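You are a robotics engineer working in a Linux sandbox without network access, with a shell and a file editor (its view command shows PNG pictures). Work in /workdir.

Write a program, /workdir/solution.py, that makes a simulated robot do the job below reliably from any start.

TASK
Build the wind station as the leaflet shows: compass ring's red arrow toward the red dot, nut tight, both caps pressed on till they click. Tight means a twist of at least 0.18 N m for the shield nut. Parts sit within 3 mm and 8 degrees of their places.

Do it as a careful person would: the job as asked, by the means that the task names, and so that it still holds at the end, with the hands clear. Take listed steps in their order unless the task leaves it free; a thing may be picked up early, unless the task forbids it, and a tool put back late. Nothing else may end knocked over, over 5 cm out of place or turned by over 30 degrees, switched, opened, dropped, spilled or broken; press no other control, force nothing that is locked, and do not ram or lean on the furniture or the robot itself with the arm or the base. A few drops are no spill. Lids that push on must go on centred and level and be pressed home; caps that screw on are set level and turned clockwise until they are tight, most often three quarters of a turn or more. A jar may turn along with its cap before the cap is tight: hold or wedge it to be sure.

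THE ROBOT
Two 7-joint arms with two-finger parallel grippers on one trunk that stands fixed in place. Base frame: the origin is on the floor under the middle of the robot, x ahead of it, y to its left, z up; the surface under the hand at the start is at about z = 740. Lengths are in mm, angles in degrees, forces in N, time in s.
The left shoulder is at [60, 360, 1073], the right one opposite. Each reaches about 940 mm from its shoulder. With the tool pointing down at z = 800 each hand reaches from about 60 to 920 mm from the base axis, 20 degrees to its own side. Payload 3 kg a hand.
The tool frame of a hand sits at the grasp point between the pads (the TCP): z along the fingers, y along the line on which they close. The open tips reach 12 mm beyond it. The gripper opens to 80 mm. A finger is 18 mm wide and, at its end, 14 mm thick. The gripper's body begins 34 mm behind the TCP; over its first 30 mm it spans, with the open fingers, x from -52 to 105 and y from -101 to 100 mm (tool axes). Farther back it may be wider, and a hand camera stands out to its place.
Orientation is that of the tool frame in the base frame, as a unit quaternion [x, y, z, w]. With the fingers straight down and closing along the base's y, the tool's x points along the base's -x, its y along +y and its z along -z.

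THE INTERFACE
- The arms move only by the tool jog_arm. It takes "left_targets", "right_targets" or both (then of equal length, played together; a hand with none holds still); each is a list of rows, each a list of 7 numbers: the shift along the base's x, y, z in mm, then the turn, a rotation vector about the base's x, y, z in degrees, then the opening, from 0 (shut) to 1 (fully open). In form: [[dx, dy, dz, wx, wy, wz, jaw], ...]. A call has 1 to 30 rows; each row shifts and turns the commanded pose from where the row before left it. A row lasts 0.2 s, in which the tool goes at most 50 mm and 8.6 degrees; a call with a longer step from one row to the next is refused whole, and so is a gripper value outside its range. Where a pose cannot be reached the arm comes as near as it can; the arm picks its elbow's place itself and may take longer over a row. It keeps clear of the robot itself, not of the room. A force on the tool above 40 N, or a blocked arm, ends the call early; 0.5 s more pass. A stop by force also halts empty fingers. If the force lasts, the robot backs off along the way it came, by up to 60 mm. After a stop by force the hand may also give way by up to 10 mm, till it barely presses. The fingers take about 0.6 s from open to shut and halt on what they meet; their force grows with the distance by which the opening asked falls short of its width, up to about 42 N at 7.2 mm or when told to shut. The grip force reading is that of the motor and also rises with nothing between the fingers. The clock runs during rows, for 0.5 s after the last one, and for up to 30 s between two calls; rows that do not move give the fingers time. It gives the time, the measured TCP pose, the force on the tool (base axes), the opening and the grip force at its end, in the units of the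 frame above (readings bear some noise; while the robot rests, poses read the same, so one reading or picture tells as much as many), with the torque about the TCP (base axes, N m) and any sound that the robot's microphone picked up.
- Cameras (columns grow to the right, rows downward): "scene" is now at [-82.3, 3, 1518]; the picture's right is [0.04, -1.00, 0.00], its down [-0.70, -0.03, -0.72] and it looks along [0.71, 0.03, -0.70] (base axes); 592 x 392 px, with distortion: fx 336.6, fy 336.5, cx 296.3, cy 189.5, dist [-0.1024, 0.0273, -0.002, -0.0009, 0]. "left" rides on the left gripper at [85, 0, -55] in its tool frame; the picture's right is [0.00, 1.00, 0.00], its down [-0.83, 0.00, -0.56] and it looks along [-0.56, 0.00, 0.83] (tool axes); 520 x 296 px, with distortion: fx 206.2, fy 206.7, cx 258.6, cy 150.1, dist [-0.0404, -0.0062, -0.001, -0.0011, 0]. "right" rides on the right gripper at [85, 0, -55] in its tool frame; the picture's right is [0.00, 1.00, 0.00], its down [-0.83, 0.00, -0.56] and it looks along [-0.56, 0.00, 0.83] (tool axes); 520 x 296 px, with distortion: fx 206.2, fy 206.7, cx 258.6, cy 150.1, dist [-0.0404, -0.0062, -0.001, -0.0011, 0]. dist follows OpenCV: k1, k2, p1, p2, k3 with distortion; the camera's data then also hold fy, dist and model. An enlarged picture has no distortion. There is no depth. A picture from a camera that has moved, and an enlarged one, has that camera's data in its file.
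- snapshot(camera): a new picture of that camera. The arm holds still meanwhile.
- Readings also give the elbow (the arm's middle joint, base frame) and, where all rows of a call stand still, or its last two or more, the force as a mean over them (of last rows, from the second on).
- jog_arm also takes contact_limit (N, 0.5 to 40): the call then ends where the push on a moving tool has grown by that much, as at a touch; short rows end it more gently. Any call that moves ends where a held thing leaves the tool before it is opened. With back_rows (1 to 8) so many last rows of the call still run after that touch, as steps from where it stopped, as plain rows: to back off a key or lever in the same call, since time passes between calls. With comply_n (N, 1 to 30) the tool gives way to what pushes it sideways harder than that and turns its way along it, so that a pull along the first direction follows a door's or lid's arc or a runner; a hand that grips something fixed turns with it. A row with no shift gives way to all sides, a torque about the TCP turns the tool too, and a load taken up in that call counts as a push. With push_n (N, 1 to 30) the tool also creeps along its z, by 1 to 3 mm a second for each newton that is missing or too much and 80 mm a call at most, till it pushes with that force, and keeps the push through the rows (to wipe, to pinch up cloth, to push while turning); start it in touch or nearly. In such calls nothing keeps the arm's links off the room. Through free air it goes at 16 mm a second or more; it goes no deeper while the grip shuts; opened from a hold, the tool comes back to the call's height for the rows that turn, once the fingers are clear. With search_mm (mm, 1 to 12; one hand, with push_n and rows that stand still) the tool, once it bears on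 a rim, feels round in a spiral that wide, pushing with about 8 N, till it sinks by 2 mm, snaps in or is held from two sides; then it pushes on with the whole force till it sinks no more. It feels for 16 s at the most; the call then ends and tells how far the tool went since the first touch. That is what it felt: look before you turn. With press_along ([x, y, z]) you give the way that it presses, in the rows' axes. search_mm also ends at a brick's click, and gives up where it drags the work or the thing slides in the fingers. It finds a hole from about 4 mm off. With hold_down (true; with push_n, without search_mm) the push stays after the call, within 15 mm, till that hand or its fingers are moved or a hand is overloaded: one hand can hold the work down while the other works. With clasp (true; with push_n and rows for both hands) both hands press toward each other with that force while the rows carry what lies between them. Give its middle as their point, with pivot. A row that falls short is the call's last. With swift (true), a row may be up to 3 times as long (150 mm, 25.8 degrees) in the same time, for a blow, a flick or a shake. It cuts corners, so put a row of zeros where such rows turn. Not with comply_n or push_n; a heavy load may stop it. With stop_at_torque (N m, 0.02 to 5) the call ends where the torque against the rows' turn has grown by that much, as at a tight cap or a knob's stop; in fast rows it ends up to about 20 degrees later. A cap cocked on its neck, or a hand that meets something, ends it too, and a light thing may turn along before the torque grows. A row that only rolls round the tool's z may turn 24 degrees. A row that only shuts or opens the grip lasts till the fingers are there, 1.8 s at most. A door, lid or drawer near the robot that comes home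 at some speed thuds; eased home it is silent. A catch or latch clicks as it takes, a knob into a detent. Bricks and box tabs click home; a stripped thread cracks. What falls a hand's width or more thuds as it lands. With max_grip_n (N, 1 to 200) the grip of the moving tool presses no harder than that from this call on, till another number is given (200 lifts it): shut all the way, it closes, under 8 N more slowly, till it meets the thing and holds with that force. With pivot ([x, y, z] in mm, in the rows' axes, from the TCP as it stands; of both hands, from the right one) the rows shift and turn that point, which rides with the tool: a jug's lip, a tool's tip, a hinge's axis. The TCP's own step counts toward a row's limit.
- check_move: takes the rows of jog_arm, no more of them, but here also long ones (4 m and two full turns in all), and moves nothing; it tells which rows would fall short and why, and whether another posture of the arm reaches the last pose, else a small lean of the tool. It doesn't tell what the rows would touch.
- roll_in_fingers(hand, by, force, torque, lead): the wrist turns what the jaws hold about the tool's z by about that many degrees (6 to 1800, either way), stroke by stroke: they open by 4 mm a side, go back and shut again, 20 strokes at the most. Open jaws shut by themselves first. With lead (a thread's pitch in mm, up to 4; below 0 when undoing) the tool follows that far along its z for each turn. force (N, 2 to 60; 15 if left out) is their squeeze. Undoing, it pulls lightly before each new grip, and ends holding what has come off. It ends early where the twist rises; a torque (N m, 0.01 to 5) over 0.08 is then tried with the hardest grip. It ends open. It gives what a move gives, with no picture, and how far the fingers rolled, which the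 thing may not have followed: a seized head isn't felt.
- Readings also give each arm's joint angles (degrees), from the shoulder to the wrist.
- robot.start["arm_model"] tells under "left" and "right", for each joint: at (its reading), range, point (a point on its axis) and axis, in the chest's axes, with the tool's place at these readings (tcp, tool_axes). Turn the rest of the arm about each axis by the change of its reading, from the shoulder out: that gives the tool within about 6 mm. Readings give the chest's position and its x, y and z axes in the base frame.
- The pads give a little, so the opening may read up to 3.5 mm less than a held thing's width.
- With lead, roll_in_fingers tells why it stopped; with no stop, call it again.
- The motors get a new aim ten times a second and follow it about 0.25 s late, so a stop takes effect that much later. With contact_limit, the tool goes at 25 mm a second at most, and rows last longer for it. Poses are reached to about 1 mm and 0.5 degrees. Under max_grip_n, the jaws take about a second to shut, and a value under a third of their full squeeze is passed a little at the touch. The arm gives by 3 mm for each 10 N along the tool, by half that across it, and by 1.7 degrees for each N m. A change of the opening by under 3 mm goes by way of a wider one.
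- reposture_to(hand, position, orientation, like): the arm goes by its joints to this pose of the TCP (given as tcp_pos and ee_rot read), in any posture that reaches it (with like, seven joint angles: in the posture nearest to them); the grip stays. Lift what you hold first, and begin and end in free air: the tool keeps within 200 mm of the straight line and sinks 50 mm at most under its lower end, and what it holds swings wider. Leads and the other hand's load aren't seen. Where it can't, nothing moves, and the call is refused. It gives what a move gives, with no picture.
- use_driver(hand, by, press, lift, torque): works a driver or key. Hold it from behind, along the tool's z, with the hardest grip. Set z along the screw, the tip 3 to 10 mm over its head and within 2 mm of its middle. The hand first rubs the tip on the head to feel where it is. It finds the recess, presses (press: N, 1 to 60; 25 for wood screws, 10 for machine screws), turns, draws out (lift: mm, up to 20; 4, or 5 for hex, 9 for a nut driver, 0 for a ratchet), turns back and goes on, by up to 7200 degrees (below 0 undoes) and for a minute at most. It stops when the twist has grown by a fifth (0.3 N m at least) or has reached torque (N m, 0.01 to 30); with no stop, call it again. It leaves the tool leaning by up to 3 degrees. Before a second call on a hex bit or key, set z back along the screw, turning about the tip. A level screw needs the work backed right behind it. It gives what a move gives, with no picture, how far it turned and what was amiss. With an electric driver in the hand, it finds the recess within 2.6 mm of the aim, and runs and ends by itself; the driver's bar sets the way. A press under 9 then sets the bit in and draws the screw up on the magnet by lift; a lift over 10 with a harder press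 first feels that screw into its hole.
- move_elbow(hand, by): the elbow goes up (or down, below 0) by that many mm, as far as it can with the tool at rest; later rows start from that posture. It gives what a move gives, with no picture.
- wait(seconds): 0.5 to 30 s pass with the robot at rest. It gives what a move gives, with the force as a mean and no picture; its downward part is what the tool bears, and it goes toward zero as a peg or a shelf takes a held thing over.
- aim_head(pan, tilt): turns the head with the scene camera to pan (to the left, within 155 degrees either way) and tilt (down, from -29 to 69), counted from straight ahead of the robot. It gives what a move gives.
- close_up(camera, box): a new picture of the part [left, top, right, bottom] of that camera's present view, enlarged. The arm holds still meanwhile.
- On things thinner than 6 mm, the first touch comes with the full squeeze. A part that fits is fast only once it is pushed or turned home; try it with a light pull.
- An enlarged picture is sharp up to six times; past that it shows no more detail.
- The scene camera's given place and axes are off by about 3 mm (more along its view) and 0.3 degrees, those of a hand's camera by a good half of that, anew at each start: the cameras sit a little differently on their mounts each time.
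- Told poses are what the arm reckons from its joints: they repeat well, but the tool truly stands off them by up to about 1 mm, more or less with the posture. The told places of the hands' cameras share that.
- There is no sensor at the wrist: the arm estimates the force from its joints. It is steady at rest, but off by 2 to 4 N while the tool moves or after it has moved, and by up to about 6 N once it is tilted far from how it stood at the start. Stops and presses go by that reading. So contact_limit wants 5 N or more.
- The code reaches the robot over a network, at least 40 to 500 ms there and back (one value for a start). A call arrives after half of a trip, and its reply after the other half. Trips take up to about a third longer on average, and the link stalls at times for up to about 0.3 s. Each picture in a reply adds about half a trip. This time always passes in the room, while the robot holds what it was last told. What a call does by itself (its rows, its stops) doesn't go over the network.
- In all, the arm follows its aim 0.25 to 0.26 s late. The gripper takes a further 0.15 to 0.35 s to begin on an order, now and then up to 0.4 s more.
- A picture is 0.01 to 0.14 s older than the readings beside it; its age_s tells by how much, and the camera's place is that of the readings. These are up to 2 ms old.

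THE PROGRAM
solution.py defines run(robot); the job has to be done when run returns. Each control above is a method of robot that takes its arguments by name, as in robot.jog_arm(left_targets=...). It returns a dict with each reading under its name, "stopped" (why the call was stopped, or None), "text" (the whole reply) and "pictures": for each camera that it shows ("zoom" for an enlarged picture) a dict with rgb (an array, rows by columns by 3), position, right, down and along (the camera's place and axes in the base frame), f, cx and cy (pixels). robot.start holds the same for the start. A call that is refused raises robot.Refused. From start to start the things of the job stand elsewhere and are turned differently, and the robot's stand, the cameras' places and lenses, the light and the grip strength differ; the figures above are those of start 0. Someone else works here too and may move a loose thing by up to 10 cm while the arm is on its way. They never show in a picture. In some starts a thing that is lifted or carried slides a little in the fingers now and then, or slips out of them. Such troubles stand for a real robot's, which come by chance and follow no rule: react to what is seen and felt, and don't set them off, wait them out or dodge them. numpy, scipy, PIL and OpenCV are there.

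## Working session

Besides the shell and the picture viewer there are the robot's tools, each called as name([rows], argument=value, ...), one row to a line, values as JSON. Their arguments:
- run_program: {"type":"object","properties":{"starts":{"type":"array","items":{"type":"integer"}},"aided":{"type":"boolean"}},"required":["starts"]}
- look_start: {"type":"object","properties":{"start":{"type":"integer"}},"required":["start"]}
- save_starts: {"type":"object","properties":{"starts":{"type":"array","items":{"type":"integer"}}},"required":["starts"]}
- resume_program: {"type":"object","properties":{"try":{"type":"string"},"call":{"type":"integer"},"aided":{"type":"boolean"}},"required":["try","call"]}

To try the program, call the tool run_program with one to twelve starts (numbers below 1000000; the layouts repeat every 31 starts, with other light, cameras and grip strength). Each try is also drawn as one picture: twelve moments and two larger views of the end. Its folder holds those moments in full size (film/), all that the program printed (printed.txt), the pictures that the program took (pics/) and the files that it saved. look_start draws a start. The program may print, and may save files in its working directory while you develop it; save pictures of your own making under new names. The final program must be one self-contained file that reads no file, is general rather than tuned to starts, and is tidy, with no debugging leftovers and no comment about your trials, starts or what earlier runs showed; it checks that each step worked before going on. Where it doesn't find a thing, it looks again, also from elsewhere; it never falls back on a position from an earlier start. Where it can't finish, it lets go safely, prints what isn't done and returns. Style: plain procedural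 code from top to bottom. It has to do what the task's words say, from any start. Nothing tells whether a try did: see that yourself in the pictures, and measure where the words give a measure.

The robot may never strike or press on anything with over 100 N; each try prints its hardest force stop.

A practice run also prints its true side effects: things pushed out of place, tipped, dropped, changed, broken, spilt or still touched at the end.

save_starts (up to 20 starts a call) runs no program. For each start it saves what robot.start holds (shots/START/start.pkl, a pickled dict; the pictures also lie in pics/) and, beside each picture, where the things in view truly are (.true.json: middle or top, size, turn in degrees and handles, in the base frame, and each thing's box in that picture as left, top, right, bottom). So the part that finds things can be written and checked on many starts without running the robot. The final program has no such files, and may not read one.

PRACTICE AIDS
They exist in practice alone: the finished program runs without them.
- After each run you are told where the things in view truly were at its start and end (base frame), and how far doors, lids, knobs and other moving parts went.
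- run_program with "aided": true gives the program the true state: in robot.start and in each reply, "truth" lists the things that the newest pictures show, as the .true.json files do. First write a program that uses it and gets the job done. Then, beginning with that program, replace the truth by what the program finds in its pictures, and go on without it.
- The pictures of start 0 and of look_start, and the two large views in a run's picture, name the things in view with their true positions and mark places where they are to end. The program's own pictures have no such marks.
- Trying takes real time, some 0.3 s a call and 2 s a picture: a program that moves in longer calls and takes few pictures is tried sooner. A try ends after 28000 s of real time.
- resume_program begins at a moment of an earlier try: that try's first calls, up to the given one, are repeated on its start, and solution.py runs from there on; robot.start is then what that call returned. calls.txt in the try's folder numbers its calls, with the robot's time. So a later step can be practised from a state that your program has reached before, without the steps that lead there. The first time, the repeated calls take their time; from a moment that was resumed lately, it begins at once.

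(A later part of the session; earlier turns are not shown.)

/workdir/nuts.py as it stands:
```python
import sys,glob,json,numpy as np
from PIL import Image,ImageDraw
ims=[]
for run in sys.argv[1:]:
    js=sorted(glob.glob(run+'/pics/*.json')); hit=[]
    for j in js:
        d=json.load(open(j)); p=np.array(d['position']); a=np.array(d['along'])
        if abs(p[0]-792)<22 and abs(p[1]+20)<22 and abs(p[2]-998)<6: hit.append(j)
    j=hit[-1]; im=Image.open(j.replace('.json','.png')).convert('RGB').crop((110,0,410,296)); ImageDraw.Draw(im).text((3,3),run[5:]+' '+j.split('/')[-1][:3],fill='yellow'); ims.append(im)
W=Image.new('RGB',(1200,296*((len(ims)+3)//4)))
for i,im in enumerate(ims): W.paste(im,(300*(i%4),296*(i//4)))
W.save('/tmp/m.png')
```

run_program(starts=[310003,313104,316206,319308,322409,325510,328611,331714,334815,337916,341018,344119])

```text
start 310003: the program ran to its end; ended at 970 s after 519 calls; force stops 0; side effects: none; picture: runs/058_start310003/film.png
truly, at the start (base frame, mm): spindle bearing middle [638.0, 56.0, 753.0], turned -92.0 degrees; spindle bearing middle [637.0, 6.0, 753.0], turned -92.0 degrees; rotor hub middle [640.0, 134.0, 752.0], turned -101.0 degrees; wind scoop middle [760.0, 321.0, 775.0], turned 93.0 degrees; wind scoop middle [835.0, 325.0, 775.0], turned 93.0 degrees; wind scoop middle [910.0, 329.0, 775.0], turned 93.0 degrees; compass ring middle [616.0, -182.0, 745.0], turned -54.0 degrees; vane hub middle [645.0, -331.0, 752.0], turned -74.0 degrees; vane tail middle [900.0, -297.0, 785.0], turned -101.0 degrees; vane pointer middle [843.0, -274.0, 768.0], turned -101.0 degrees; shield plate middle [725.0, 48.0, 751.0], turned -89.0 degrees; shield plate middle [722.0, -41.0, 751.0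], turned -89.0 degrees; shield plate middle [735.0, -192.0, 751.0], turned -86.0 degrees; shield roof middle [730.0, -299.0, 751.0], turned -89.0 degrees; spindle cap middle [635.0, -44.0, 758.0], turned -92.0 degrees; spindle cap middle [633.0, -94.0, 758.0], turned -92.0 degrees
truly, at the end (base frame, mm): spindle bearing middle [830.0, 102.0, 809.0], turned -74.0 degrees; spindle bearing middle [829.0, -167.0, 809.0], turned -38.0 degrees; rotor hub middle [834.0, 105.0, 825.0], turned 30.0 degrees; wind scoop middle [882.0, 126.0, 836.0], turned 30.0 degrees; wind scoop middle [784.0, 136.0, 836.0], turned 150.0 degrees; wind scoop middle [824.0, 46.0, 836.0], turned -90.0 degrees; compass ring middle [829.0, -168.0, 783.0], turned 90.0 degrees; vane hub middle [829.0, -168.0, 825.0], turned -90.0 degrees; vane tail middle [830.0, -226.0, 846.0], turned -90.0 degrees; vane pointer middle [829.0, -121.0, 829.0], turned 90.0 degrees; shield plate middle [830.0, -32.0, 812.0], turned -104.0 degrees; shield plate middle [830.0, -33.0, 794.0], turned -90.0 degrees; shield plate middle [829.0, -33.0, 776.0], turned -87.0 degrees; shield roof middle [830.0, -32.0, 830.0], turned -75.0 degrees; spindle cap middle [830.0, 103.0, 846.0], turned -78.0 degrees; spindle cap middle [829.0, -167.0, 846.0], turned -78.0 degrees
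The nut is tight: it stands fast under 0.62 N m.
A cap has clicked home.
A cap has clicked home.
The wind station is built.

start 313104: the program ran to its end; ended at 977 s after 486 calls; force stops 0; side effects: none; picture: runs/058_start313104/film.png
truly, at the start (base frame, mm): spindle bearing middle [628.0, 37.0, 753.0], turned -94.0 degrees; spindle bearing middle [625.0, -13.0, 753.0], turned -94.0 degrees; rotor hub middle [728.0, 159.0, 752.0], turned -104.0 degrees; wind scoop middle [721.0, 298.0, 775.0], turned 80.0 degrees; wind scoop middle [795.0, 285.0, 775.0], turned 80.0 degrees; wind scoop middle [869.0, 272.0, 775.0], turned 80.0 degrees; compass ring middle [643.0, -198.0, 745.0], turned -52.0 degrees; vane hub middle [578.0, -220.0, 752.0], turned -88.0 degrees; vane tail middle [924.0, -386.0, 785.0], turned -79.0 degrees; vane pointer middle [862.0, -386.0, 768.0], turned -79.0 degrees; shield plate middle [710.0, 50.0, 751.0], turned -92.0 degrees; shield plate middle [734.0, -47.0, 751.0], turned -91.0 degrees; shield plate middle [725.0, -125.0, 751.0], turned -90.0 degrees; shield roof middle [732.0, -300.0, 751.0], turned -68.0 degrees; spindle cap middle [622.0, -63.0, 758.0], turned -94.0 degrees; spindle cap middle [619.0, -113.0, 758.0], turned -94.0 degrees
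truly, at the end (base frame, mm): spindle bearing middle [830.0, 103.0, 809.0], turned -74.0 degrees; spindle bearing middle [830.0, -167.0, 809.0], turned -32.0 degrees; rotor hub middle [830.0, 98.0, 825.0], turned -89.0 degrees; wind scoop middle [882.0, 127.0, 836.0], turned 31.0 degrees; wind scoop middle [783.0, 136.0, 836.0], turned 151.0 degrees; wind scoop middle [825.0, 46.0, 836.0], turned -89.0 degrees; compass ring middle [829.0, -166.0, 783.0], turned 90.0 degrees; vane hub middle [830.0, -167.0, 825.0], turned -91.0 degrees; vane tail middle [830.0, -225.0, 846.0], turned -91.0 degrees; vane pointer middle [831.0, -120.0, 829.0], turned 89.0 degrees; shield plate middle [830.0, -31.0, 812.0], turned -107.0 degrees; shield plate middle [830.0, -32.0, 794.0], turned -91.0 degrees; shield plate middle [830.0, -31.0, 776.0], turned -91.0 degrees; shield roof middle [830.0, -32.0, 830.0], turned -54.0 degrees; spindle cap middle [830.0, 103.0, 846.0], turned -79.0 degrees; spindle cap middle [830.0, -167.0, 846.0], turned -49.0 degrees
The nut is tight: it stands fast under 0.65 N m.
A cap has clicked home.
A cap has clicked home.
The wind station is built.

start 316206: the program ran to its end; ended at 1033 s after 453 calls; force stops 0; side effects: none; picture: runs/058_start316206/film.png
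truly, at the start (base frame, mm): spindle bearing middle [628.0, 76.0, 753.0], turned -87.0 degrees; spindle bearing middle [630.0, 26.0, 753.0], turned -87.0 degrees; rotor hub middle [709.0, 172.0, 752.0], turned -91.0 degrees; wind scoop middle [683.0, 363.0, 775.0], turned 56.0 degrees; wind scoop middle [745.0, 320.0, 775.0], turned 56.0 degrees; wind scoop middle [806.0, 278.0, 775.0], turned 56.0 degrees; compass ring middle [647.0, -209.0, 745.0], turned -85.0 degrees; vane hub middle [601.0, -323.0, 752.0], turned -60.0 degrees; vane tail middle [916.0, -288.0, 785.0], turned -80.0 degrees; vane pointer middle [855.0, -286.0, 768.0], turned -80.0 degrees; shield plate middle [713.0, 69.0, 751.0], turned -82.0 degrees; shield plate middle [710.0, -46.0, 751.0], turned -87.0 degrees; shield plate middle [724.0, -148.0, 751.0], turned -86.0 degrees; shield roof middle [757.0, -258.0, 751.0], turned -88.0 degrees; spindle cap middle [633.0, -24.0, 758.0], turned -87.0 degrees; spindle cap middle [635.0, -73.0, 758.0], turned -87.0 degrees
truly, at the end (base frame, mm): spindle bearing middle [829.0, 100.0, 809.0], turned -79.0 degrees; spindle bearing middle [827.0, -170.0, 809.0], turned -124.0 degrees; rotor hub middle [833.0, 102.0, 825.0], turned 29.0 degrees; wind scoop middle [881.0, 122.0, 836.0], turned 29.0 degrees; wind scoop middle [784.0, 135.0, 836.0], turned 149.0 degrees; wind scoop middle [821.0, 43.0, 836.0], turned -91.0 degrees; compass ring middle [827.0, -170.0, 783.0], turned 90.0 degrees; vane hub middle [827.0, -170.0, 825.0], turned -90.0 degrees; vane tail middle [827.0, -228.0, 846.0], turned -90.0 degrees; vane pointer middle [828.0, -123.0, 829.0], turned 90.0 degrees; shield plate middle [828.0, -35.0, 812.0], turned -101.0 degrees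; shield plate middle [828.0, -34.0, 794.0], turned -88.0 degrees; shield plate middle [828.0, -35.0, 776.0], turned -87.0 degrees; shield roof middle [828.0, -35.0, 830.0], turned -74.0 degrees; spindle cap middle [829.0, 100.0, 846.0], turned -73.0 degrees; spindle cap middle [827.0, -170.0, 846.0], turned -72.0 degrees
Trouble with the third plate: the shield plate is not where it was
The nut is tight: it stands fast under 0.57 N m.
A cap has clicked home.
A cap has clicked home.
The wind station is built.

start 319308: the program ran to its end; ended at 1098 s after 494 calls; force stops 0; side effects: none; picture: runs/058_start319308/film.png
truly, at the start (base frame, mm): spindle bearing middle [621.0, 38.0, 753.0], turned -86.0 degrees; spindle bearing middle [624.0, -12.0, 753.0], turned -86.0 degrees; rotor hub middle [631.0, 122.0, 752.0], turned -99.0 degrees; wind scoop middle [771.0, 312.0, 775.0], turned 102.0 degrees; wind scoop middle [844.0, 328.0, 775.0], turned 102.0 degrees; wind scoop middle [918.0, 344.0, 775.0], turned 102.0 degrees; compass ring middle [622.0, -198.0, 745.0], turned -39.0 degrees; vane hub middle [623.0, -300.0, 752.0], turned -99.0 degrees; vane tail middle [867.0, -387.0, 785.0], turned -67.0 degrees; vane pointer middle [808.0, -400.0, 768.0], turned -67.0 degrees; shield plate middle [732.0, 102.0, 751.0], turned -79.0 degrees; shield plate middle [717.0, -28.0, 751.0], turned -110.0 degrees; shield plate middle [708.0, -128.0, 751.0], turned -92.0 degrees; shield roof middle [724.0, -253.0, 751.0], turned -101.0 degrees; spindle cap middle [627.0, -62.0, 758.0], turned -86.0 degrees; spindle cap middle [630.0, -112.0, 758.0], turned -86.0 degrees
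truly, at the end (base frame, mm): spindle bearing middle [832.0, 101.0, 809.0], turned -73.0 degrees; spindle bearing middle [830.0, -169.0, 809.0], turned -33.0 degrees; rotor hub middle [836.0, 103.0, 825.0], turned 30.0 degrees; wind scoop middle [884.0, 124.0, 836.0], turned 30.0 degrees; wind scoop middle [786.0, 134.0, 836.0], turned 150.0 degrees; wind scoop middle [826.0, 44.0, 836.0], turned -90.0 degrees; compass ring middle [830.0, -169.0, 783.0], turned 90.0 degrees; vane hub middle [830.0, -169.0, 825.0], turned -89.0 degrees; vane tail middle [832.0, -228.0, 846.0], turned -88.0 degrees; vane pointer middle [829.0, -123.0, 829.0], turned 91.0 degrees; shield plate middle [831.0, -34.0, 812.0], turned -95.0 degrees; shield plate middle [832.0, -34.0, 794.0], turned -110.0 degrees; shield plate middle [831.0, -34.0, 776.0], turned -92.0 degrees; shield roof middle [832.0, -34.0, 830.0], turned -86.0 degrees; spindle cap middle [832.0, 101.0, 846.0], turned -71.0 degrees; spindle cap middle [830.0, -169.0, 846.0], turned -41.0 degrees
The nut is tight: it stands fast under 0.62 N m.
A cap has clicked home.
A cap has clicked home.
The wind station is built.

start 322409: the program ran to its end; ended at 897 s after 486 calls; force stops 0; side effects: none; picture: runs/058_start322409/film.png
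truly, at the start (base frame, mm): spindle bearing middle [650.0, 52.0, 753.0], turned -98.0 degrees; spindle bearing middle [643.0, 2.0, 753.0], turned -98.0 degrees; rotor hub middle [638.0, 138.0, 752.0], turned -96.0 degrees; wind scoop middle [642.0, 301.0, 775.0], turned 101.0 degrees; wind scoop middle [715.0, 315.0, 775.0], turned 101.0 degrees; wind scoop middle [789.0, 330.0, 775.0], turned 101.0 degrees; compass ring middle [615.0, -193.0, 745.0], turned -58.0 degrees; vane hub middle [643.0, -285.0, 752.0], turned -126.0 degrees; vane tail middle [906.0, -284.0, 785.0], turned -58.0 degrees; vane pointer middle [848.0, -305.0, 768.0], turned -58.0 degrees; shield plate middle [727.0, 59.0, 751.0], turned -100.0 degrees; shield plate middle [727.0, -28.0, 751.0], turned -97.0 degrees; shield plate middle [723.0, -111.0, 751.0], turned -89.0 degrees; shield roof middle [751.0, -285.0, 751.0], turned -87.0 degrees; spindle cap middle [636.0, -48.0, 758.0], turned -98.0 degrees; spindle cap middle [630.0, -97.0, 758.0], turned -98.0 degrees
truly, at the end (base frame, mm): spindle bearing middle [831.0, 103.0, 809.0], turned -80.0 degrees; spindle bearing middle [831.0, -167.0, 809.0], turned -136.0 degrees; rotor hub middle [835.0, 106.0, 825.0], turned 31.0 degrees; wind scoop middle [883.0, 127.0, 836.0], turned 31.0 degrees; wind scoop middle [785.0, 136.0, 836.0], turned 151.0 degrees; wind scoop middle [825.0, 46.0, 836.0], turned -89.0 degrees; compass ring middle [831.0, -167.0, 783.0], turned 90.0 degrees; vane hub middle [831.0, -167.0, 825.0], turned -90.0 degrees; vane tail middle [831.0, -225.0, 846.0], turned -90.0 degrees; vane pointer middle [831.0, -120.0, 829.0], turned 90.0 degrees; shield plate middle [831.0, -32.0, 812.0], turned -116.0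 degrees; shield plate middle [831.0, -32.0, 794.0], turned -98.0 degrees; shield plate middle [831.0, -32.0, 776.0], turned -90.0 degrees; shield roof middle [831.0, -32.0, 830.0], turned -73.0 degrees; spindle cap middle [831.0, 103.0, 846.0], turned -82.0 degrees; spindle cap middle [830.0, -167.0, 846.0], turned -37.0 degrees
The nut is tight: it stands fast under 0.59 N m.
A cap has clicked home.
A cap has clicked home.
The wind station is built.

start 325510: the program ran to its end; ended at 990 s after 463 calls; force stops 0; side effects: none; picture: runs/058_start325510/film.png
truly, at the start (base frame, mm): spindle bearing middle [646.0, 78.0, 753.0], turned -100.0 degrees; spindle bearing middle [636.0, 29.0, 753.0], turned -100.0 degrees; rotor hub middle [738.0, 189.0, 752.0], turned -98.0 degrees; wind scoop middle [714.0, 324.0, 775.0], turned 100.0 degrees; wind scoop middle [788.0, 337.0, 775.0], turned 100.0 degrees; wind scoop middle [862.0, 349.0, 775.0], turned 100.0 degrees; compass ring middle [614.0, -169.0, 745.0], turned -43.0 degrees; vane hub middle [653.0, -311.0, 752.0], turned -73.0 degrees; vane tail middle [883.0, -327.0, 785.0], turned -89.0 degrees; vane pointer middle [822.0, -316.0, 768.0], turned -90.0 degrees; shield plate middle [726.0, 108.0, 751.0], turned -89.0 degrees; shield plate middle [722.0, -46.0, 751.0], turned -87.0 degrees; shield plate middle [717.0, -174.0, 751.0], turned -88.0 degrees; shield roof middle [736.0, -284.0, 751.0], turned -78.0 degrees; spindle cap middle [627.0, -20.0, 758.0], turned -100.0 degrees; spindle cap middle [618.0, -69.0, 758.0], turned -100.0 degrees
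truly, at the end (base frame, mm): spindle bearing middle [829.0, 100.0, 809.0], turned -110.0 degrees; spindle bearing middle [828.0, -170.0, 809.0], turned -124.0 degrees; rotor hub middle [833.0, 102.0, 825.0], turned 30.0 degrees; wind scoop middle [881.0, 123.0, 836.0], turned 30.0 degrees; wind scoop middle [784.0, 134.0, 836.0], turned 150.0 degrees; wind scoop middle [823.0, 43.0, 836.0], turned -90.0 degrees; compass ring middle [828.0, -170.0, 783.0], turned 90.0 degrees; vane hub middle [828.0, -170.0, 825.0], turned -91.0 degrees; vane tail middle [828.0, -228.0, 846.0], turned -91.0 degrees; vane pointer middle [829.0, -124.0, 829.0], turned 89.0 degrees; shield plate middle [828.0, -35.0, 812.0], turned -105.0 degrees; shield plate middle [828.0, -34.0, 794.0], turned -89.0 degrees; shield plate middle [829.0, -34.0, 776.0], turned -89.0 degrees; shield roof middle [828.0, -35.0, 830.0], turned -64.0 degrees; spindle cap middle [829.0, 100.0, 846.0], turned -86.0 degrees; spindle cap middle [828.0, -170.0, 846.0], turned -116.0 degrees
The nut is tight: it stands fast under 0.55 N m.
A cap has clicked home.
A cap has clicked home.
The wind station is built.

start 328611: the program ran to its end; ended at 891 s after 442 calls; force stops 0; side effects: none; picture: runs/058_start328611/film.png
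truly, at the start (base frame, mm): spindle bearing middle [618.0, 85.0, 753.0], turned -89.0 degrees; spindle bearing middle [619.0, 35.0, 753.0], turned -89.0 degrees; rotor hub middle [671.0, 155.0, 752.0], turned -91.0 degrees; wind scoop middle [675.0, 268.0, 775.0], turned 101.0 degrees; wind scoop middle [749.0, 283.0, 775.0], turned 101.0 degrees; wind scoop middle [822.0, 297.0, 775.0], turned 101.0 degrees; compass ring middle [616.0, -174.0, 745.0], turned -63.0 degrees; vane hub middle [665.0, -280.0, 752.0], turned -75.0 degrees; vane tail middle [843.0, -402.0, 785.0], turned -69.0 degrees; vane pointer middle [783.0, -413.0, 768.0], turned -69.0 degrees; shield plate middle [716.0, 66.0, 751.0], turned -96.0 degrees; shield plate middle [723.0, -23.0, 751.0], turned -87.0 degrees; shield plate middle [727.0, -132.0, 751.0], turned -107.0 degrees; shield roof middle [765.0, -258.0, 751.0], turned -87.0 degrees; spindle cap middle [620.0, -15.0, 758.0], turned -89.0 degrees; spindle cap middle [622.0, -65.0, 758.0], turned -89.0 degrees
truly, at the end (base frame, mm): spindle bearing middle [830.0, 102.0, 809.0], turned -86.0 degrees; spindle bearing middle [829.0, -168.0, 809.0], turned -126.0 degrees; rotor hub middle [834.0, 105.0, 825.0], turned 30.0 degrees; wind scoop middle [883.0, 125.0, 836.0], turned 30.0 degrees; wind scoop middle [784.0, 136.0, 836.0], turned 150.0 degrees; wind scoop middle [824.0, 46.0, 836.0], turned -90.0 degrees; compass ring middle [829.0, -168.0, 783.0], turned 90.0 degrees; vane hub middle [829.0, -168.0, 825.0], turned -92.0 degrees; vane tail middle [828.0, -226.0, 846.0], turned -92.0 degrees; vane pointer middle [831.0, -121.0, 829.0], turned 88.0 degrees; shield plate middle [830.0, -32.0, 812.0], turned -112.0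 degrees; shield plate middle [830.0, -33.0, 794.0], turned -91.0 degrees; shield plate middle [830.0, -32.0, 776.0], turned -107.0 degrees; shield roof middle [830.0, -33.0, 830.0], turned -73.0 degrees; spindle cap middle [830.0, 103.0, 846.0], turned -74.0 degrees; spindle cap middle [829.0, -167.0, 846.0], turned -74.0 degrees
Trouble with the second plate: the shield plate is not where it was
The nut is tight: it stands fast under 0.48 N m.
A cap has clicked home.
A cap has clicked home.
The wind station is built.

start 331714: the program ran to its end; ended at 1102 s after 500 calls; force stops 0; side effects: none; picture: runs/058_start331714/film.png
truly, at the start (base frame, mm): spindle bearing middle [614.0, 74.0, 753.0], turned -89.0 degrees; spindle bearing middle [614.0, 24.0, 753.0], turned -89.0 degrees; rotor hub middle [616.0, 175.0, 752.0], turned -91.0 degrees; wind scoop middle [698.0, 286.0, 775.0], turned 103.0 degrees; wind scoop middle [772.0, 303.0, 775.0], turned 103.0 degrees; wind scoop middle [845.0, 319.0, 775.0], turned 103.0 degrees; compass ring middle [632.0, -157.0, 745.0], turned -42.0 degrees; vane hub middle [612.0, -261.0, 752.0], turned -96.0 degrees; vane tail middle [906.0, -309.0, 785.0], turned -87.0 degrees; vane pointer middle [845.0, -300.0, 768.0], turned -87.0 degrees; shield plate middle [708.0, 57.0, 751.0], turned -95.0 degrees; shield plate middle [735.0, -29.0, 751.0], turned -87.0 degrees; shield plate middle [720.0, -115.0, 751.0], turned -81.0 degrees; shield roof middle [721.0, -274.0, 751.0], turned -107.0 degrees; spindle cap middle [615.0, -26.0, 758.0], turned -89.0 degrees; spindle cap middle [615.0, -76.0, 758.0], turned -89.0 degrees
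truly, at the end (base frame, mm): spindle bearing middle [825.0, 101.0, 809.0], turned -89.0 degrees; spindle bearing middle [827.0, -169.0, 809.0], turned -125.0 degrees; rotor hub middle [829.0, 103.0, 825.0], turned 28.0 degrees; wind scoop middle [877.0, 122.0, 836.0], turned 28.0 degrees; wind scoop middle [780.0, 136.0, 836.0], turned 148.0 degrees; wind scoop middle [817.0, 44.0, 836.0], turned -92.0 degrees; compass ring middle [827.0, -169.0, 783.0], turned 90.0 degrees; vane hub middle [827.0, -169.0, 825.0], turned -90.0 degrees; vane tail middle [828.0, -228.0, 846.0], turned -90.0 degrees; vane pointer middle [827.0, -123.0, 829.0], turned 90.0 degrees; shield plate middle [826.0, -34.0, 812.0], turned -111.0 degrees; shield plate middle [826.0, -34.0, 794.0], turned -87.0 degrees; shield plate middle [826.0, -34.0, 776.0], turned -81.0 degrees; shield roof middle [826.0, -34.0, 830.0], turned -92.0 degrees; spindle cap middle [825.0, 101.0, 846.0], turned -75.0 degrees; spindle cap middle [827.0, -169.0, 846.0], turned -45.0 degrees
The nut is tight: it stands fast under 0.82 N m.
Trouble with the compass ring: the compass ring is not where it was
Trouble with the compass ring: a move of the right hand was stopped in row 16 (right hand): the held thing left the tool; the commanded pose is now the measured one
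A cap has clicked home.
A cap has clicked home.
The wind station is built.

start 334815: the program ran to its end; ended at 1076 s after 478 calls; force stops 0; side effects: none; picture: runs/058_start334815/film.png
truly, at the start (base frame, mm): spindle bearing middle [636.0, 49.0, 753.0], turned -96.0 degrees; spindle bearing middle [631.0, 0.0, 753.0], turned -96.0 degrees; rotor hub middle [663.0, 152.0, 752.0], turned -99.0 degrees; wind scoop middle [756.0, 257.0, 775.0], turned 108.0 degrees; wind scoop middle [827.0, 280.0, 775.0], turned 108.0 degrees; wind scoop middle [899.0, 304.0, 775.0], turned 108.0 degrees; compass ring middle [649.0, -182.0, 745.0], turned -59.0 degrees; vane hub middle [594.0, -289.0, 752.0], turned -89.0 degrees; vane tail middle [859.0, -404.0, 785.0], turned -113.0 degrees; vane pointer middle [809.0, -370.0, 768.0], turned -113.0 degrees; shield plate middle [734.0, 52.0, 751.0], turned -86.0 degrees; shield plate middle [709.0, -37.0, 751.0], turned -90.0 degrees; shield plate middle [734.0, -164.0, 751.0], turned -92.0 degrees; shield roof middle [696.0, -290.0, 751.0], turned -76.0 degrees; spindle cap middle [626.0, -50.0, 758.0], turned -96.0 degrees; spindle cap middle [621.0, -100.0, 758.0], turned -96.0 degrees
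truly, at the end (base frame, mm): spindle bearing middle [829.0, 102.0, 809.0], turned -89.0 degrees; spindle bearing middle [828.0, -168.0, 809.0], turned -43.0 degrees; rotor hub middle [829.0, 97.0, 825.0], turned -92.0 degrees; wind scoop middle [882.0, 123.0, 836.0], turned 28.0 degrees; wind scoop middle [821.0, 45.0, 836.0], turned -92.0 degrees; wind scoop middle [784.0, 137.0, 836.0], turned 148.0 degrees; compass ring middle [829.0, -168.0, 783.0], turned 90.0 degrees; vane hub middle [829.0, -168.0, 825.0], turned -90.0 degrees; vane tail middle [830.0, -227.0, 846.0], turned -90.0 degrees; vane pointer middle [829.0, -122.0, 829.0], turned 90.0 degrees; shield plate middle [829.0, -33.0, 812.0], turned -102.0 degrees; shield plate middle [829.0, -33.0, 794.0], turned -91.0 degrees; shield plate middle [829.0, -33.0, 776.0], turned -92.0 degrees; shield roof middle [829.0, -33.0, 830.0], turned -62.0 degrees; spindle cap middle [829.0, 102.0, 846.0], turned -80.0 degrees; spindle cap middle [829.0, -168.0, 846.0], turned -51.0 degrees
The nut is tight: it stands fast under 0.54 N m.
A cap has clicked home.
A cap has clicked home.
The wind station is built.

start 337916: the program ran to its end; ended at 1078 s after 577 calls; force stops 0; side effects: none; picture: runs/058_start337916/film.png
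truly, at the start (base frame, mm): spindle bearing middle [598.0, 41.0, 753.0], turned -85.0 degrees; spindle bearing middle [602.0, -9.0, 753.0], turned -85.0 degrees; rotor hub middle [622.0, 146.0, 752.0], turned -78.0 degrees; wind scoop middle [722.0, 288.0, 775.0], turned 104.0 degrees; wind scoop middle [794.0, 306.0, 775.0], turned 104.0 degrees; wind scoop middle [867.0, 325.0, 775.0], turned 104.0 degrees; compass ring middle [628.0, -201.0, 745.0], turned -52.0 degrees; vane hub middle [630.0, -301.0, 752.0], turned -94.0 degrees; vane tail middle [849.0, -358.0, 785.0], turned -124.0 degrees; vane pointer middle [806.0, -315.0, 768.0], turned -124.0 degrees; shield plate middle [725.0, 101.0, 751.0], turned -67.0 degrees; shield plate middle [688.0, -35.0, 751.0], turned -84.0 degrees; shield plate middle [726.0, -127.0, 751.0], turned -83.0 degrees; shield roof middle [703.0, -309.0, 751.0], turned -97.0 degrees; spindle cap middle [606.0, -59.0, 758.0], turned -85.0 degrees; spindle cap middle [611.0, -109.0, 758.0], turned -85.0 degrees
truly, at the end (base frame, mm): spindle bearing middle [830.0, 99.0, 809.0], turned -69.0 degrees; spindle bearing middle [829.0, -171.0, 809.0], turned -123.0 degrees; rotor hub middle [826.0, 101.0, 825.0], turned 150.0 degrees; wind scoop middle [883.0, 121.0, 836.0], turned 30.0 degrees; wind scoop middle [785.0, 133.0, 836.0], turned 150.0 degrees; wind scoop middle [824.0, 42.0, 836.0], turned -90.0 degrees; compass ring middle [828.0, -171.0, 783.0], turned 90.0 degrees; vane hub middle [829.0, -171.0, 825.0], turned -90.0 degrees; vane tail middle [829.0, -230.0, 846.0], turned -90.0 degrees; vane pointer middle [830.0, -125.0, 829.0], turned 90.0 degrees; shield plate middle [830.0, -36.0, 812.0], turned -83.0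 degrees; shield plate middle [830.0, -36.0, 794.0], turned -84.0 degrees; shield plate middle [830.0, -36.0, 776.0], turned -84.0 degrees; shield roof middle [830.0, -36.0, 830.0], turned -84.0 degrees; spindle cap middle [831.0, 99.0, 846.0], turned -71.0 degrees; spindle cap middle [829.0, -171.0, 846.0], turned -41.0 degrees
Trouble with the roof: the shield roof is not where it was
The nut is tight: it stands fast under 0.27 N m.
A cap has clicked home.
A cap has clicked home.
Trouble with the pointer: a move of the right hand was stopped in row 8 (right hand): the held thing left the tool; the commanded pose is now the measured one
The wind station is built.

start 341018: the program ran to its end; ended at 1097 s after 459 calls; force stops 0; side effects: none; picture: runs/058_start341018/film.png
truly, at the start (base frame, mm): spindle bearing middle [642.0, 56.0, 753.0], turned -86.0 degrees; spindle bearing middle [645.0, 6.0, 753.0], turned -86.0 degrees; rotor hub middle [673.0, 207.0, 752.0], turned -83.0 degrees; wind scoop middle [793.0, 230.0, 775.0], turned 119.0 degrees; wind scoop middle [858.0, 266.0, 775.0], turned 119.0 degrees; wind scoop middle [924.0, 303.0, 775.0], turned 119.0 degrees; compass ring middle [638.0, -180.0, 745.0], turned -55.0 degrees; vane hub middle [661.0, -290.0, 752.0], turned -92.0 degrees; vane tail middle [888.0, -324.0, 785.0], turned -61.0 degrees; vane pointer middle [830.0, -343.0, 768.0], turned -61.0 degrees; shield plate middle [726.0, 56.0, 751.0], turned -89.0 degrees; shield plate middle [723.0, -28.0, 751.0], turned -89.0 degrees; shield plate middle [728.0, -142.0, 751.0], turned -88.0 degrees; shield roof middle [735.0, -275.0, 751.0], turned -90.0 degrees; spindle cap middle [649.0, -44.0, 758.0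], turned -86.0 degrees; spindle cap middle [652.0, -94.0, 758.0], turned -86.0 degrees
truly, at the end (base frame, mm): spindle bearing middle [830.0, 102.0, 809.0], turned -69.0 degrees; spindle bearing middle [829.0, -168.0, 809.0], turned -33.0 degrees; rotor hub middle [825.0, 105.0, 825.0], turned 150.0 degrees; wind scoop middle [882.0, 125.0, 836.0], turned 30.0 degrees; wind scoop middle [784.0, 136.0, 836.0], turned 150.0 degrees; wind scoop middle [823.0, 46.0, 836.0], turned -90.0 degrees; compass ring middle [829.0, -167.0, 783.0], turned 90.0 degrees; vane hub middle [829.0, -167.0, 825.0], turned -91.0 degrees; vane tail middle [829.0, -226.0, 846.0], turned -91.0 degrees; vane pointer middle [830.0, -121.0, 829.0], turned 89.0 degrees; shield plate middle [829.0, -32.0, 812.0], turned -105.0 degrees; shield plate middle [829.0, -33.0, 794.0], turned -60.0 degrees; shield plate middle [829.0, -32.0, 776.0], turned -89.0 degrees; shield roof middle [830.0, -32.0, 830.0], turned -76.0 degrees; spindle cap middle [830.0, 103.0, 846.0], turned -72.0 degrees; spindle cap middle [829.0, -167.0, 846.0], turned -71.0 degrees
The nut is tight: it stands fast under 0.69 N m.
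A cap has clicked home.
A cap has clicked home.
The wind station is built.

start 344119: the program ran to its end; ended at 900 s after 482 calls; force stops 0; side effects: none; picture: runs/058_start344119/film.png
truly, at the start (base frame, mm): spindle bearing middle [625.0, 70.0, 753.0], turned -91.0 degrees; spindle bearing middle [624.0, 20.0, 753.0], turned -91.0 degrees; rotor hub middle [654.0, 152.0, 752.0], turned -78.0 degrees; wind scoop middle [657.0, 336.0, 775.0], turned 64.0 degrees; wind scoop middle [724.0, 302.0, 775.0], turned 64.0 degrees; wind scoop middle [791.0, 269.0, 775.0], turned 64.0 degrees; compass ring middle [633.0, -169.0, 745.0], turned -34.0 degrees; vane hub middle [584.0, -260.0, 752.0], turned -93.0 degrees; vane tail middle [890.0, -395.0, 785.0], turned -88.0 degrees; vane pointer middle [829.0, -386.0, 768.0], turned -88.0 degrees; shield plate middle [712.0, 49.0, 751.0], turned -93.0 degrees; shield plate middle [709.0, -37.0, 751.0], turned -86.0 degrees; shield plate middle [728.0, -134.0, 751.0], turned -90.0 degrees; shield roof middle [748.0, -300.0, 751.0], turned -94.0 degrees; spindle cap middle [624.0, -30.0, 758.0], turned -91.0 degrees; spindle cap middle [623.0, -80.0, 758.0], turned -91.0 degrees
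truly, at the end (base frame, mm): spindle bearing middle [831.0, 101.0, 809.0], turned -83.0 degrees; spindle bearing middle [830.0, -169.0, 809.0], turned -123.0 degrees; rotor hub middle [827.0, 104.0, 825.0], turned 150.0 degrees; wind scoop middle [883.0, 124.0, 836.0], turned 30.0 degrees; wind scoop middle [785.0, 135.0, 836.0], turned 150.0 degrees; wind scoop middle [825.0, 45.0, 836.0], turned -90.0 degrees; compass ring middle [830.0, -169.0, 783.0], turned 90.0 degrees; vane hub middle [830.0, -169.0, 825.0], turned -91.0 degrees; vane tail middle [830.0, -227.0, 846.0], turned -90.0 degrees; vane pointer middle [831.0, -122.0, 829.0], turned 89.0 degrees; shield plate middle [831.0, -34.0, 812.0], turned -108.0 degrees; shield plate middle [831.0, -33.0, 794.0], turned -87.0 degrees; shield plate middle [831.0, -34.0, 776.0], turned -91.0 degrees; shield roof middle [831.0, -33.0, 830.0], turned -80.0 degrees; spindle cap middle [831.0, 102.0, 846.0], turned -77.0 degrees; spindle cap middle [830.0, -168.0, 846.0], turned -76.0 degrees
The nut is tight: it stands fast under 0.46 N m.
A cap has clicked home.
A cap has clicked home.
The wind station is built.
```

```bash
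cd /workdir && python3 nuts.py runs/058_start*; grep -n "def tighten" -A75 solution.py | head -150; grep -n "roll_in_fingers\|stop_at_torque" runs/058_start337916/calls.txt | cut -c1-260 | head -60
```

```text
1211:def tighten(job, hand):
1212-    """Turns the nut down stroke by stroke, till it sits on the roof and has stood fast twice."""
1213-    nut, = of_kind(job["mounted"], "shield nut")
1214-    point, fast = GRIPS["shield nut"][0][0], []
1215-    for stroke in range(70):
1216-        axis = nut["pose"][:3, 3]
1217-        arc = [shift(*axis) @ grip_pose(point, outward(job, hand, axis) - 8.2 * step, 38) for step in range(-9, 10)]
1218-        arc = [pose for pose in arc if ease(job, hand, pose) > 2 and spare_reach(job, hand, pose) > 18]
1219-        if stroke == 0:
1220-            travel(job, hand, raised(arc[0], 35), FULL_GAP)
1221-        if stroke % 5 == 0 or fast:
1222-            change = follow(job, hand, [nut], 4, (2, 2, 2, 0, 0, 0))
1223-            displace(without(station(job), nut), shift(*change[:2, 3]))
1224-            arc = [change @ pose for pose in arc]
1225-        to_go = nut["pose"][2, 3] - job["beam"]["pose"][2, 3] - NUT_HOME
1226-        if len(fast) == 2:
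1227-            break
1228-        move(job, hand, arc[0], gap=38, stride=10)
1229-        settle(job, hand, arc[0], 1.1)
1230-        arc[0] = job["aim"][hand]
1231-        if to_go < 1.2 or stroke > 45 or fast:
1232-            twist = twist_borne(job, hand, arc)
1233-            if twist > NUT_TWIST:
1234-                fast.append(twist)
1235-        else:
1236-            play(job, hand, arc, [0] * len(arc))
1237-    move(job, hand, raised(job["aim"][hand], 35), gap=38, stride=15, max_grip_n=200)
1238-    if len(fast) < 2 or to_go > 2.5:
1239-        raise Mishap("the nut does not come tight on the roof")
1240-    print(f"The nut is tight: it stands fast under {max(fast):.2f} N m.")
1241-    measure_beam(job)
1242-
1243-
1244-def clicks_home(job, seat):
1245-    """Presses the held cap down and lets go; if it has not clicked, presses on its top with the shut fingertips.
1246-
1247-    A cap that has still not clicked is taken again.
1248-    """
1249-    cap, hand = job["load"], job["load"]["hand"]
1250-    grip, top = tool_pose(job, hand), carried(seat, [0, 0, MODELS["cap"]["high"][2]])
1251-    on_top = leaning(top, outward(job, hand, top), 18) @ shift(*-PINCH)
1252-    for force in (13, 18):
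1253-        if not job["clicked"]:
1254-            press(job, hand, force)
1255-    release(job)
1256-    if not job["clicked"]:
1257-        move(job, hand, raised(on_top, 16), gap=0, stride=8)
1258-        feel(job, hand, on_top, stride=2, contact_limit=6)
1259-        press(job, hand, 25)
1260-        move(job, hand, raised(on_top, 35), stride=8)
1261-        set_gap(job, hand, FULL_GAP)
1262-    if job["clicked"]:
1263-        print("A cap has clicked home.")
1264-    else:
1265-        move(job, hand, raised(grip, 30))
1266-        grasp(job, hand, dict(cap, pose=grip @ cap["held"]), grip, cap["width"], opening_for(cap["width"]))
1267-    return job["clicked"]
1268-
1269-
1270-# ---------------------------------------------------------------- hubs and racks
1271-
1272-# How far a rack may be shifted outward and twisted before it is slid along its length, in order of choice.
1273-SIDESTEPS = [(0, 0), (12, 0), (12, 6), (24, 0), (24, 6), (24, 12), (30, 18), (0, -6), (-12, -12), (-15, 0), (-30, 0),
1274-             (36, 24)]
1275-
1276-
1277-def on_hub(job, hub):
1278-    return [hub] + [thing for thing in job["mounted"] if HUB.get(thing["kind"]) == hub["kind"]]
1279-
1280-
1281-def turn_hub(job, hand, hub, yaw, within):
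1282-    """Turns a hub to the yaw by straddling the socket on the robot's side, or the tail's fin, and leading it round."""
1283-    period = LOOKS[hub["kind"]][1]
1284-    for overshoot in range(1, 7):
1285-        axis, by = hub["pose"][:3, 3], wrapped(yaw - yaw_of(hub["pose"]))
1286-        if abs(by) < within:
```

View /workdir/runs/058_start337916/film.png

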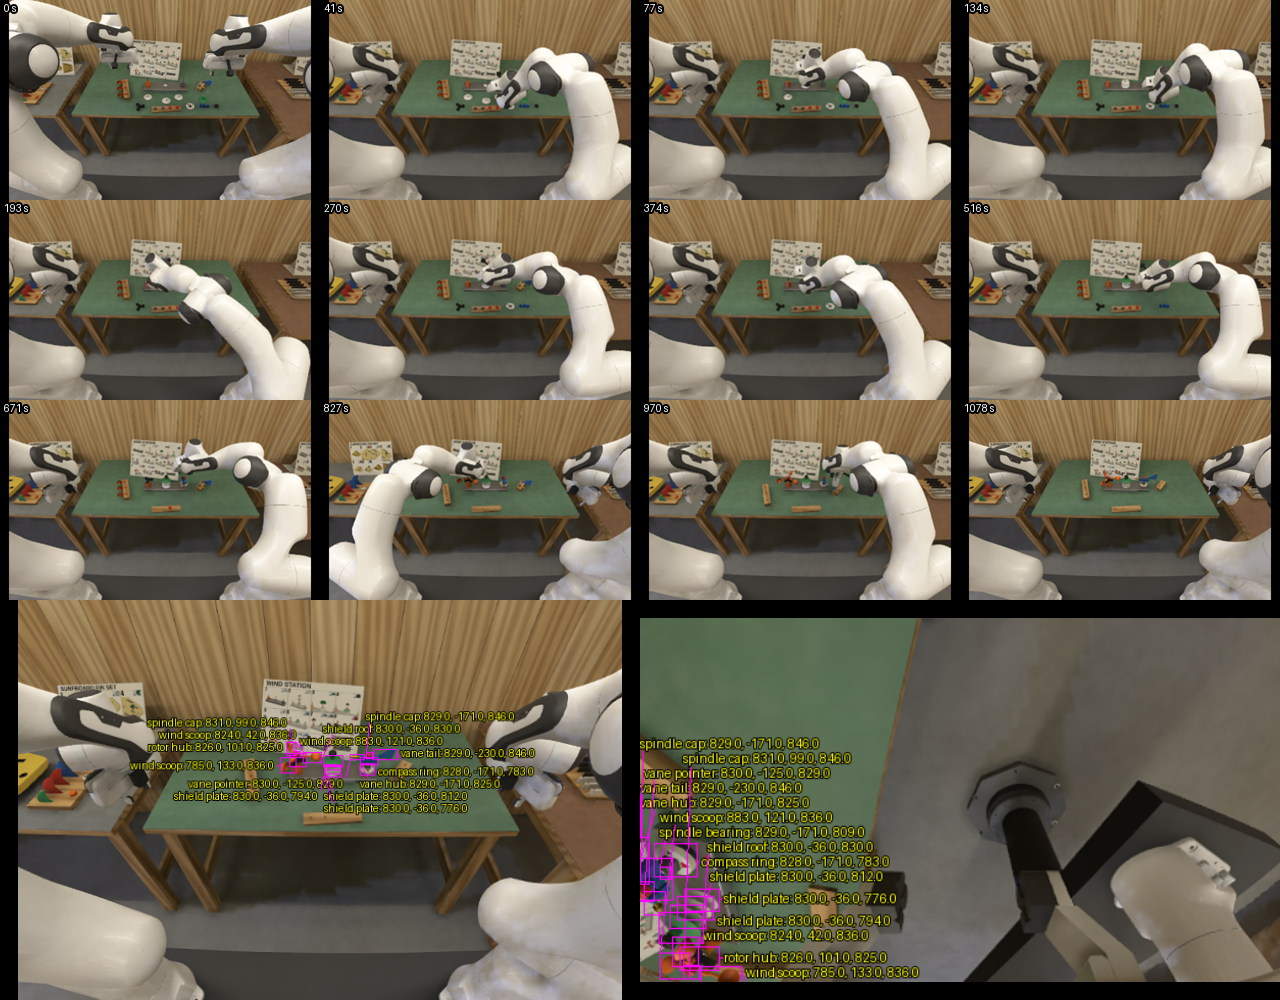

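View /tmp/m.png

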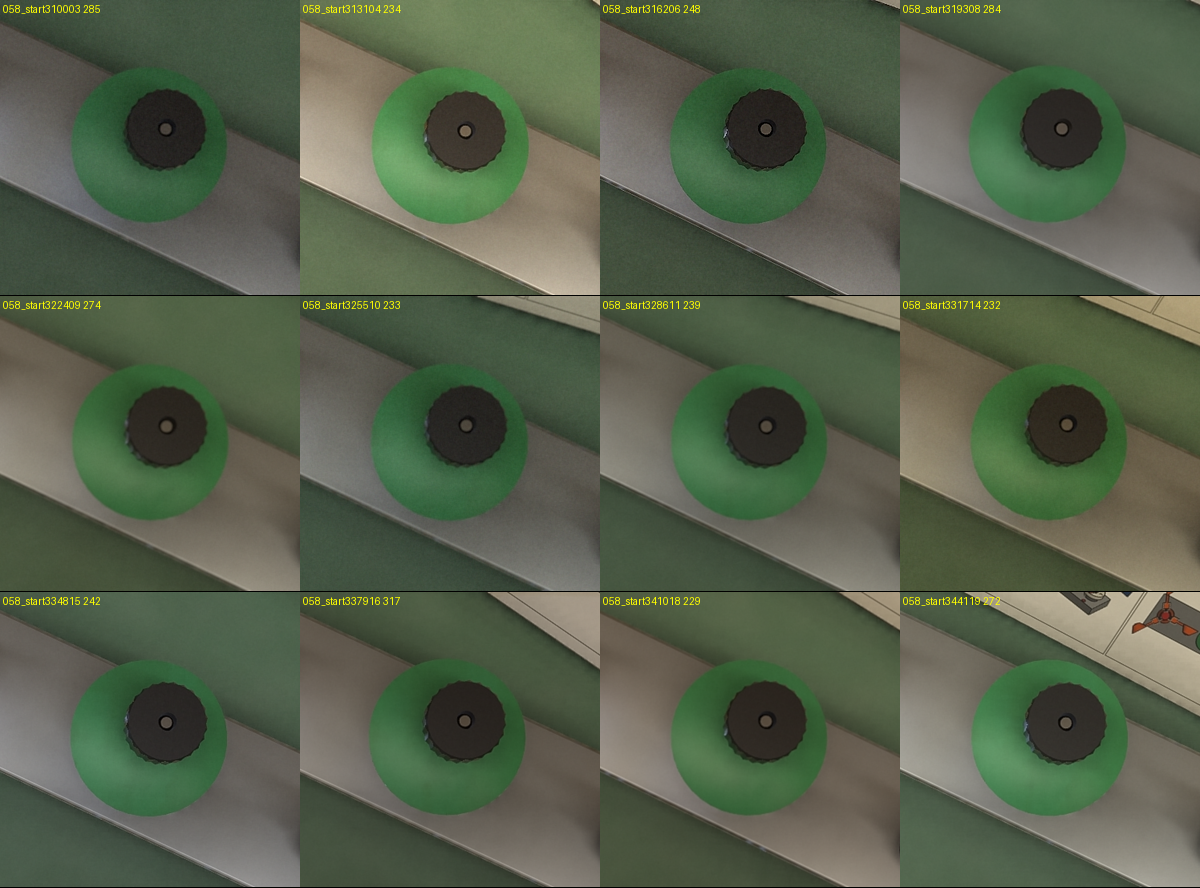

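```bash
cd /workdir && sed -n 1150,1211p solution.py; grep -n "NUT_TWIST\|NUT_HOME" solution.py; head -3 runs/058_start337916/calls.txt | cut -c1-250; awk 'NR>=150 && NR<=330' runs/058_start337916/calls.txt | cut -c1-130 | tail -130
```

```text
def lay_down(job, side):
    """Sets the load down as near to upright as the grip allows, by choice on that side of the table. Gives the spot."""
    load, bodies, options = job["load"], obstacles(job), []
    hand, held, model = load["hand"], load["held"], MODELS[load["kind"]]
    can_stand = load["kind"] not in HUB and tilt_of(held) > 70
    lean, roll = (min(180 - tilt_of(held), 48), -bearing_of(held[:3, 2])) if can_stand else (10, 0)
    spots = lattice(40, np.array([60, 0, 0]), np.array([0, 480, 0])) + [TABLE_FRONT + 140, 0, TABLE]
    for spot, aside in itertools.product(spots, (20, -20, 55)):
        tool = leaning(spot, outward(job, hand, spot) + aside * SIDE[hand], lean) @ turn(z=roll)
        moving = hand_bodies(tool, opening_for(load["width"])) + load_bodies(job, tool)
        place = shift(*spot - np.r_[carried(tool @ held, model["middle"])[:2], lowest(moving)])
        if min(ease(job, hand, place @ tool), ease(job, hand, raised(place @ tool, 50))) > 5:
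            room = clearance([(body, place @ pose) for body, pose in moving], bodies, 30)
            options += [(room - length(spot - spots.mean(0) - [0, 150 * side, 0]) / 20, place @ tool)] * bool(room > 4)
    if not options:
        raise Mishap(f"there is no room to set the {load['kind']} down")
    tool = max(options, key=lambda option: option[0])[1]
    travel(job, hand, raised(tool, 30))
    feel(job, hand, raised(tool, 0.8), stride=4, contact_limit=6)
    release(job)
    return carried(tool @ held, model["middle"])


def sits_on(kind, pose, seat):
    askew = abs(wrapped(yaw_of(pose) - yaw_of(seat))) * (LOOKS[kind][1] == 360)
    return -4 < pose[2, 3] - seat[2, 3] < 2.5 and tilt_of(pose) < 6 and askew < 20


def is_seated(job, hand, part):
    """Checks by a close-up, and by another from farther back if need be, that a part sits where it should."""
    period = LOOKS[part["kind"]][1]
    for back in (0, 30):
        move(job, hand, job["aim"][hand] @ shift(-back, 0, -back))
        pose, support = look_at(job, hand, part, 3, (1, 1, 3, 1, 1, 5 * (period > 0)),
                                range(-12, 13, 4) if period else (0,), (-2, 0, 2, 5, 9))
        if support > 0.4 and sits_on(part["kind"], pose, part["pose"]):
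            return True
    return False


def take_as_mounted(job, part):
    job["mounted"].append(part)
    job.update(lifted=None, offered=None, spent=[])


# ---------------------------------------------------------------- nut and caps

NUT_START, NUT_HOME, NUT_TWIST = 109.0, 101.5, 0.18


def twist_borne(job, hand, arc):
    """Turns the nut in short steps. Gives the twist on it if it stood fast, forcing the fingers apart; else 0."""
    idle, widths, twists = job["now"][hand + "_wrist_torque"][2], [], []
    for pose in arc:
        reply = play(job, hand, [pose], [0], max_grip_n=28)
        widths.append(reply[hand + "_width"])
        twists.append(reply[hand + "_wrist_torque"][2] - idle)
    return max(twists) if max(widths - np.minimum.accumulate(widths)) > 0.65 else 0


def tighten(job, hand):
1198:NUT_START, NUT_HOME, NUT_TWIST = 109.0, 101.5, 0.18
1225:        to_go = nut["pose"][2, 3] - job["beam"]["pose"][2, 3] - NUT_HOME
1233:            if twist > NUT_TWIST:
1 5.2 s jog_arm
2 5.2 s close_up
3 10.6 s jog_arm
201 401.1 s jog_arm
202 402.0 s jog_arm
203 402.8 s jog_arm
204 403.5 s jog_arm
205 404.3 s jog_arm
206 405.1 s jog_arm
207 405.8 s jog_arm
208 406.7 s jog_arm
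209 411.0 s jog_arm
210 413.4 s jog_arm
211 414.1 s jog_arm
212 414.9 s jog_arm
213 415.7 s jog_arm
214 416.5 s jog_arm
215 418.0 s jog_arm
216 418.9 s jog_arm
217 419.7 s jog_arm
218 420.4 s jog_arm
219 421.2 s jog_arm
220 421.3 s close_up
221 426.5 s jog_arm
222 428.5 s jog_arm
223 429.2 s jog_arm
224 430.0 s jog_arm
225 430.9 s jog_arm
226 431.6 s jog_arm
227 432.5 s jog_arm
228 433.2 s jog_arm
229 434.5 s jog_arm
230 435.3 s jog_arm
231 436.2 s jog_arm
232 440.0 s jog_arm
233 442.0 s jog_arm
234 442.8 s jog_arm
235 444.1 s jog_arm
236 444.8 s jog_arm
237 446.3 s jog_arm
238 447.1 s jog_arm
239 448.0 s jog_arm
240 449.4 s jog_arm
241 450.8 s jog_arm
242 451.6 s jog_arm
243 451.6 s close_up
244 455.8 s jog_arm
245 456.8 s jog_arm
246 458.1 s jog_arm
247 459.4 s jog_arm
248 460.7 s jog_arm
249 461.4 s jog_arm
250 462.2 s jog_arm
251 463.5 s jog_arm
252 464.8 s jog_arm
253 465.5 s jog_arm
254 466.3 s jog_arm
255 467.8 s jog_arm
256 467.9 s close_up
257 471.2 s jog_arm
258 472.2 s jog_arm
259 473.9 s jog_arm
260 475.4 s jog_arm
261 476.2 s jog_arm
262 477.5 s jog_arm
263 478.3 s jog_arm
264 479.6 s jog_arm
265 480.3 s jog_arm
266 481.6 s jog_arm
267 482.6 s jog_arm
268 483.8 s jog_arm
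269 483.9 s close_up
270 486.1 s jog_arm
271 489.0 s jog_arm
272 489.1 s close_up
273 490.7 s jog_arm
274 490.7 s close_up
275 495.8 s jog_arm
276 495.8 s close_up
277 499.9 s jog_arm
278 500.9 s jog_arm
279 502.5 s jog_arm
280 504.1 s jog_arm
281 509.1 s jog_arm
282 509.3 s close_up
283 510.9 s jog_arm
284 510.9 s close_up
285 514.6 s jog_arm
286 515.5 s jog_arm
287 516.5 s jog_arm
288 519.6 s jog_arm
289 521.6 s jog_arm
290 523.0 s jog_arm
291 523.0 s close_up
292 527.1 s jog_arm
293 527.2 s close_up
294 531.0 s jog_arm
295 532.0 s jog_arm
296 533.1 s jog_arm
297 534.7 s jog_arm
298 537.3 s jog_arm
299 537.3 s close_up
300 539.2 s jog_arm
301 539.2 s close_up
302 541.2 s jog_arm
303 542.2 s jog_arm
304 543.2 s jog_arm
305 546.9 s jog_arm
306 548.9 s jog_arm
307 550.9 s jog_arm
308 550.9 s close_up
309 555.6 s jog_arm
310 559.6 s jog_arm
311 559.6 s close_up
312 563.8 s jog_arm
313 565.0 s jog_arm
314 566.5 s jog_arm
315 568.9 s jog_arm
316 569.0 s close_up
317 570.7 s jog_arm
318 570.8 s close_up
319 572.7 s jog_arm
320 573.6 s jog_arm
321 574.6 s jog_arm
322 575.6 s jog_arm
323 579.3 s jog_arm
324 581.1 s jog_arm
325 582.7 s jog_arm
326 582.7 s close_up
327 585.8 s jog_arm
328 585.9 s close_up
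329 590.3 s jog_arm
330 591.5 s jog_arm
```

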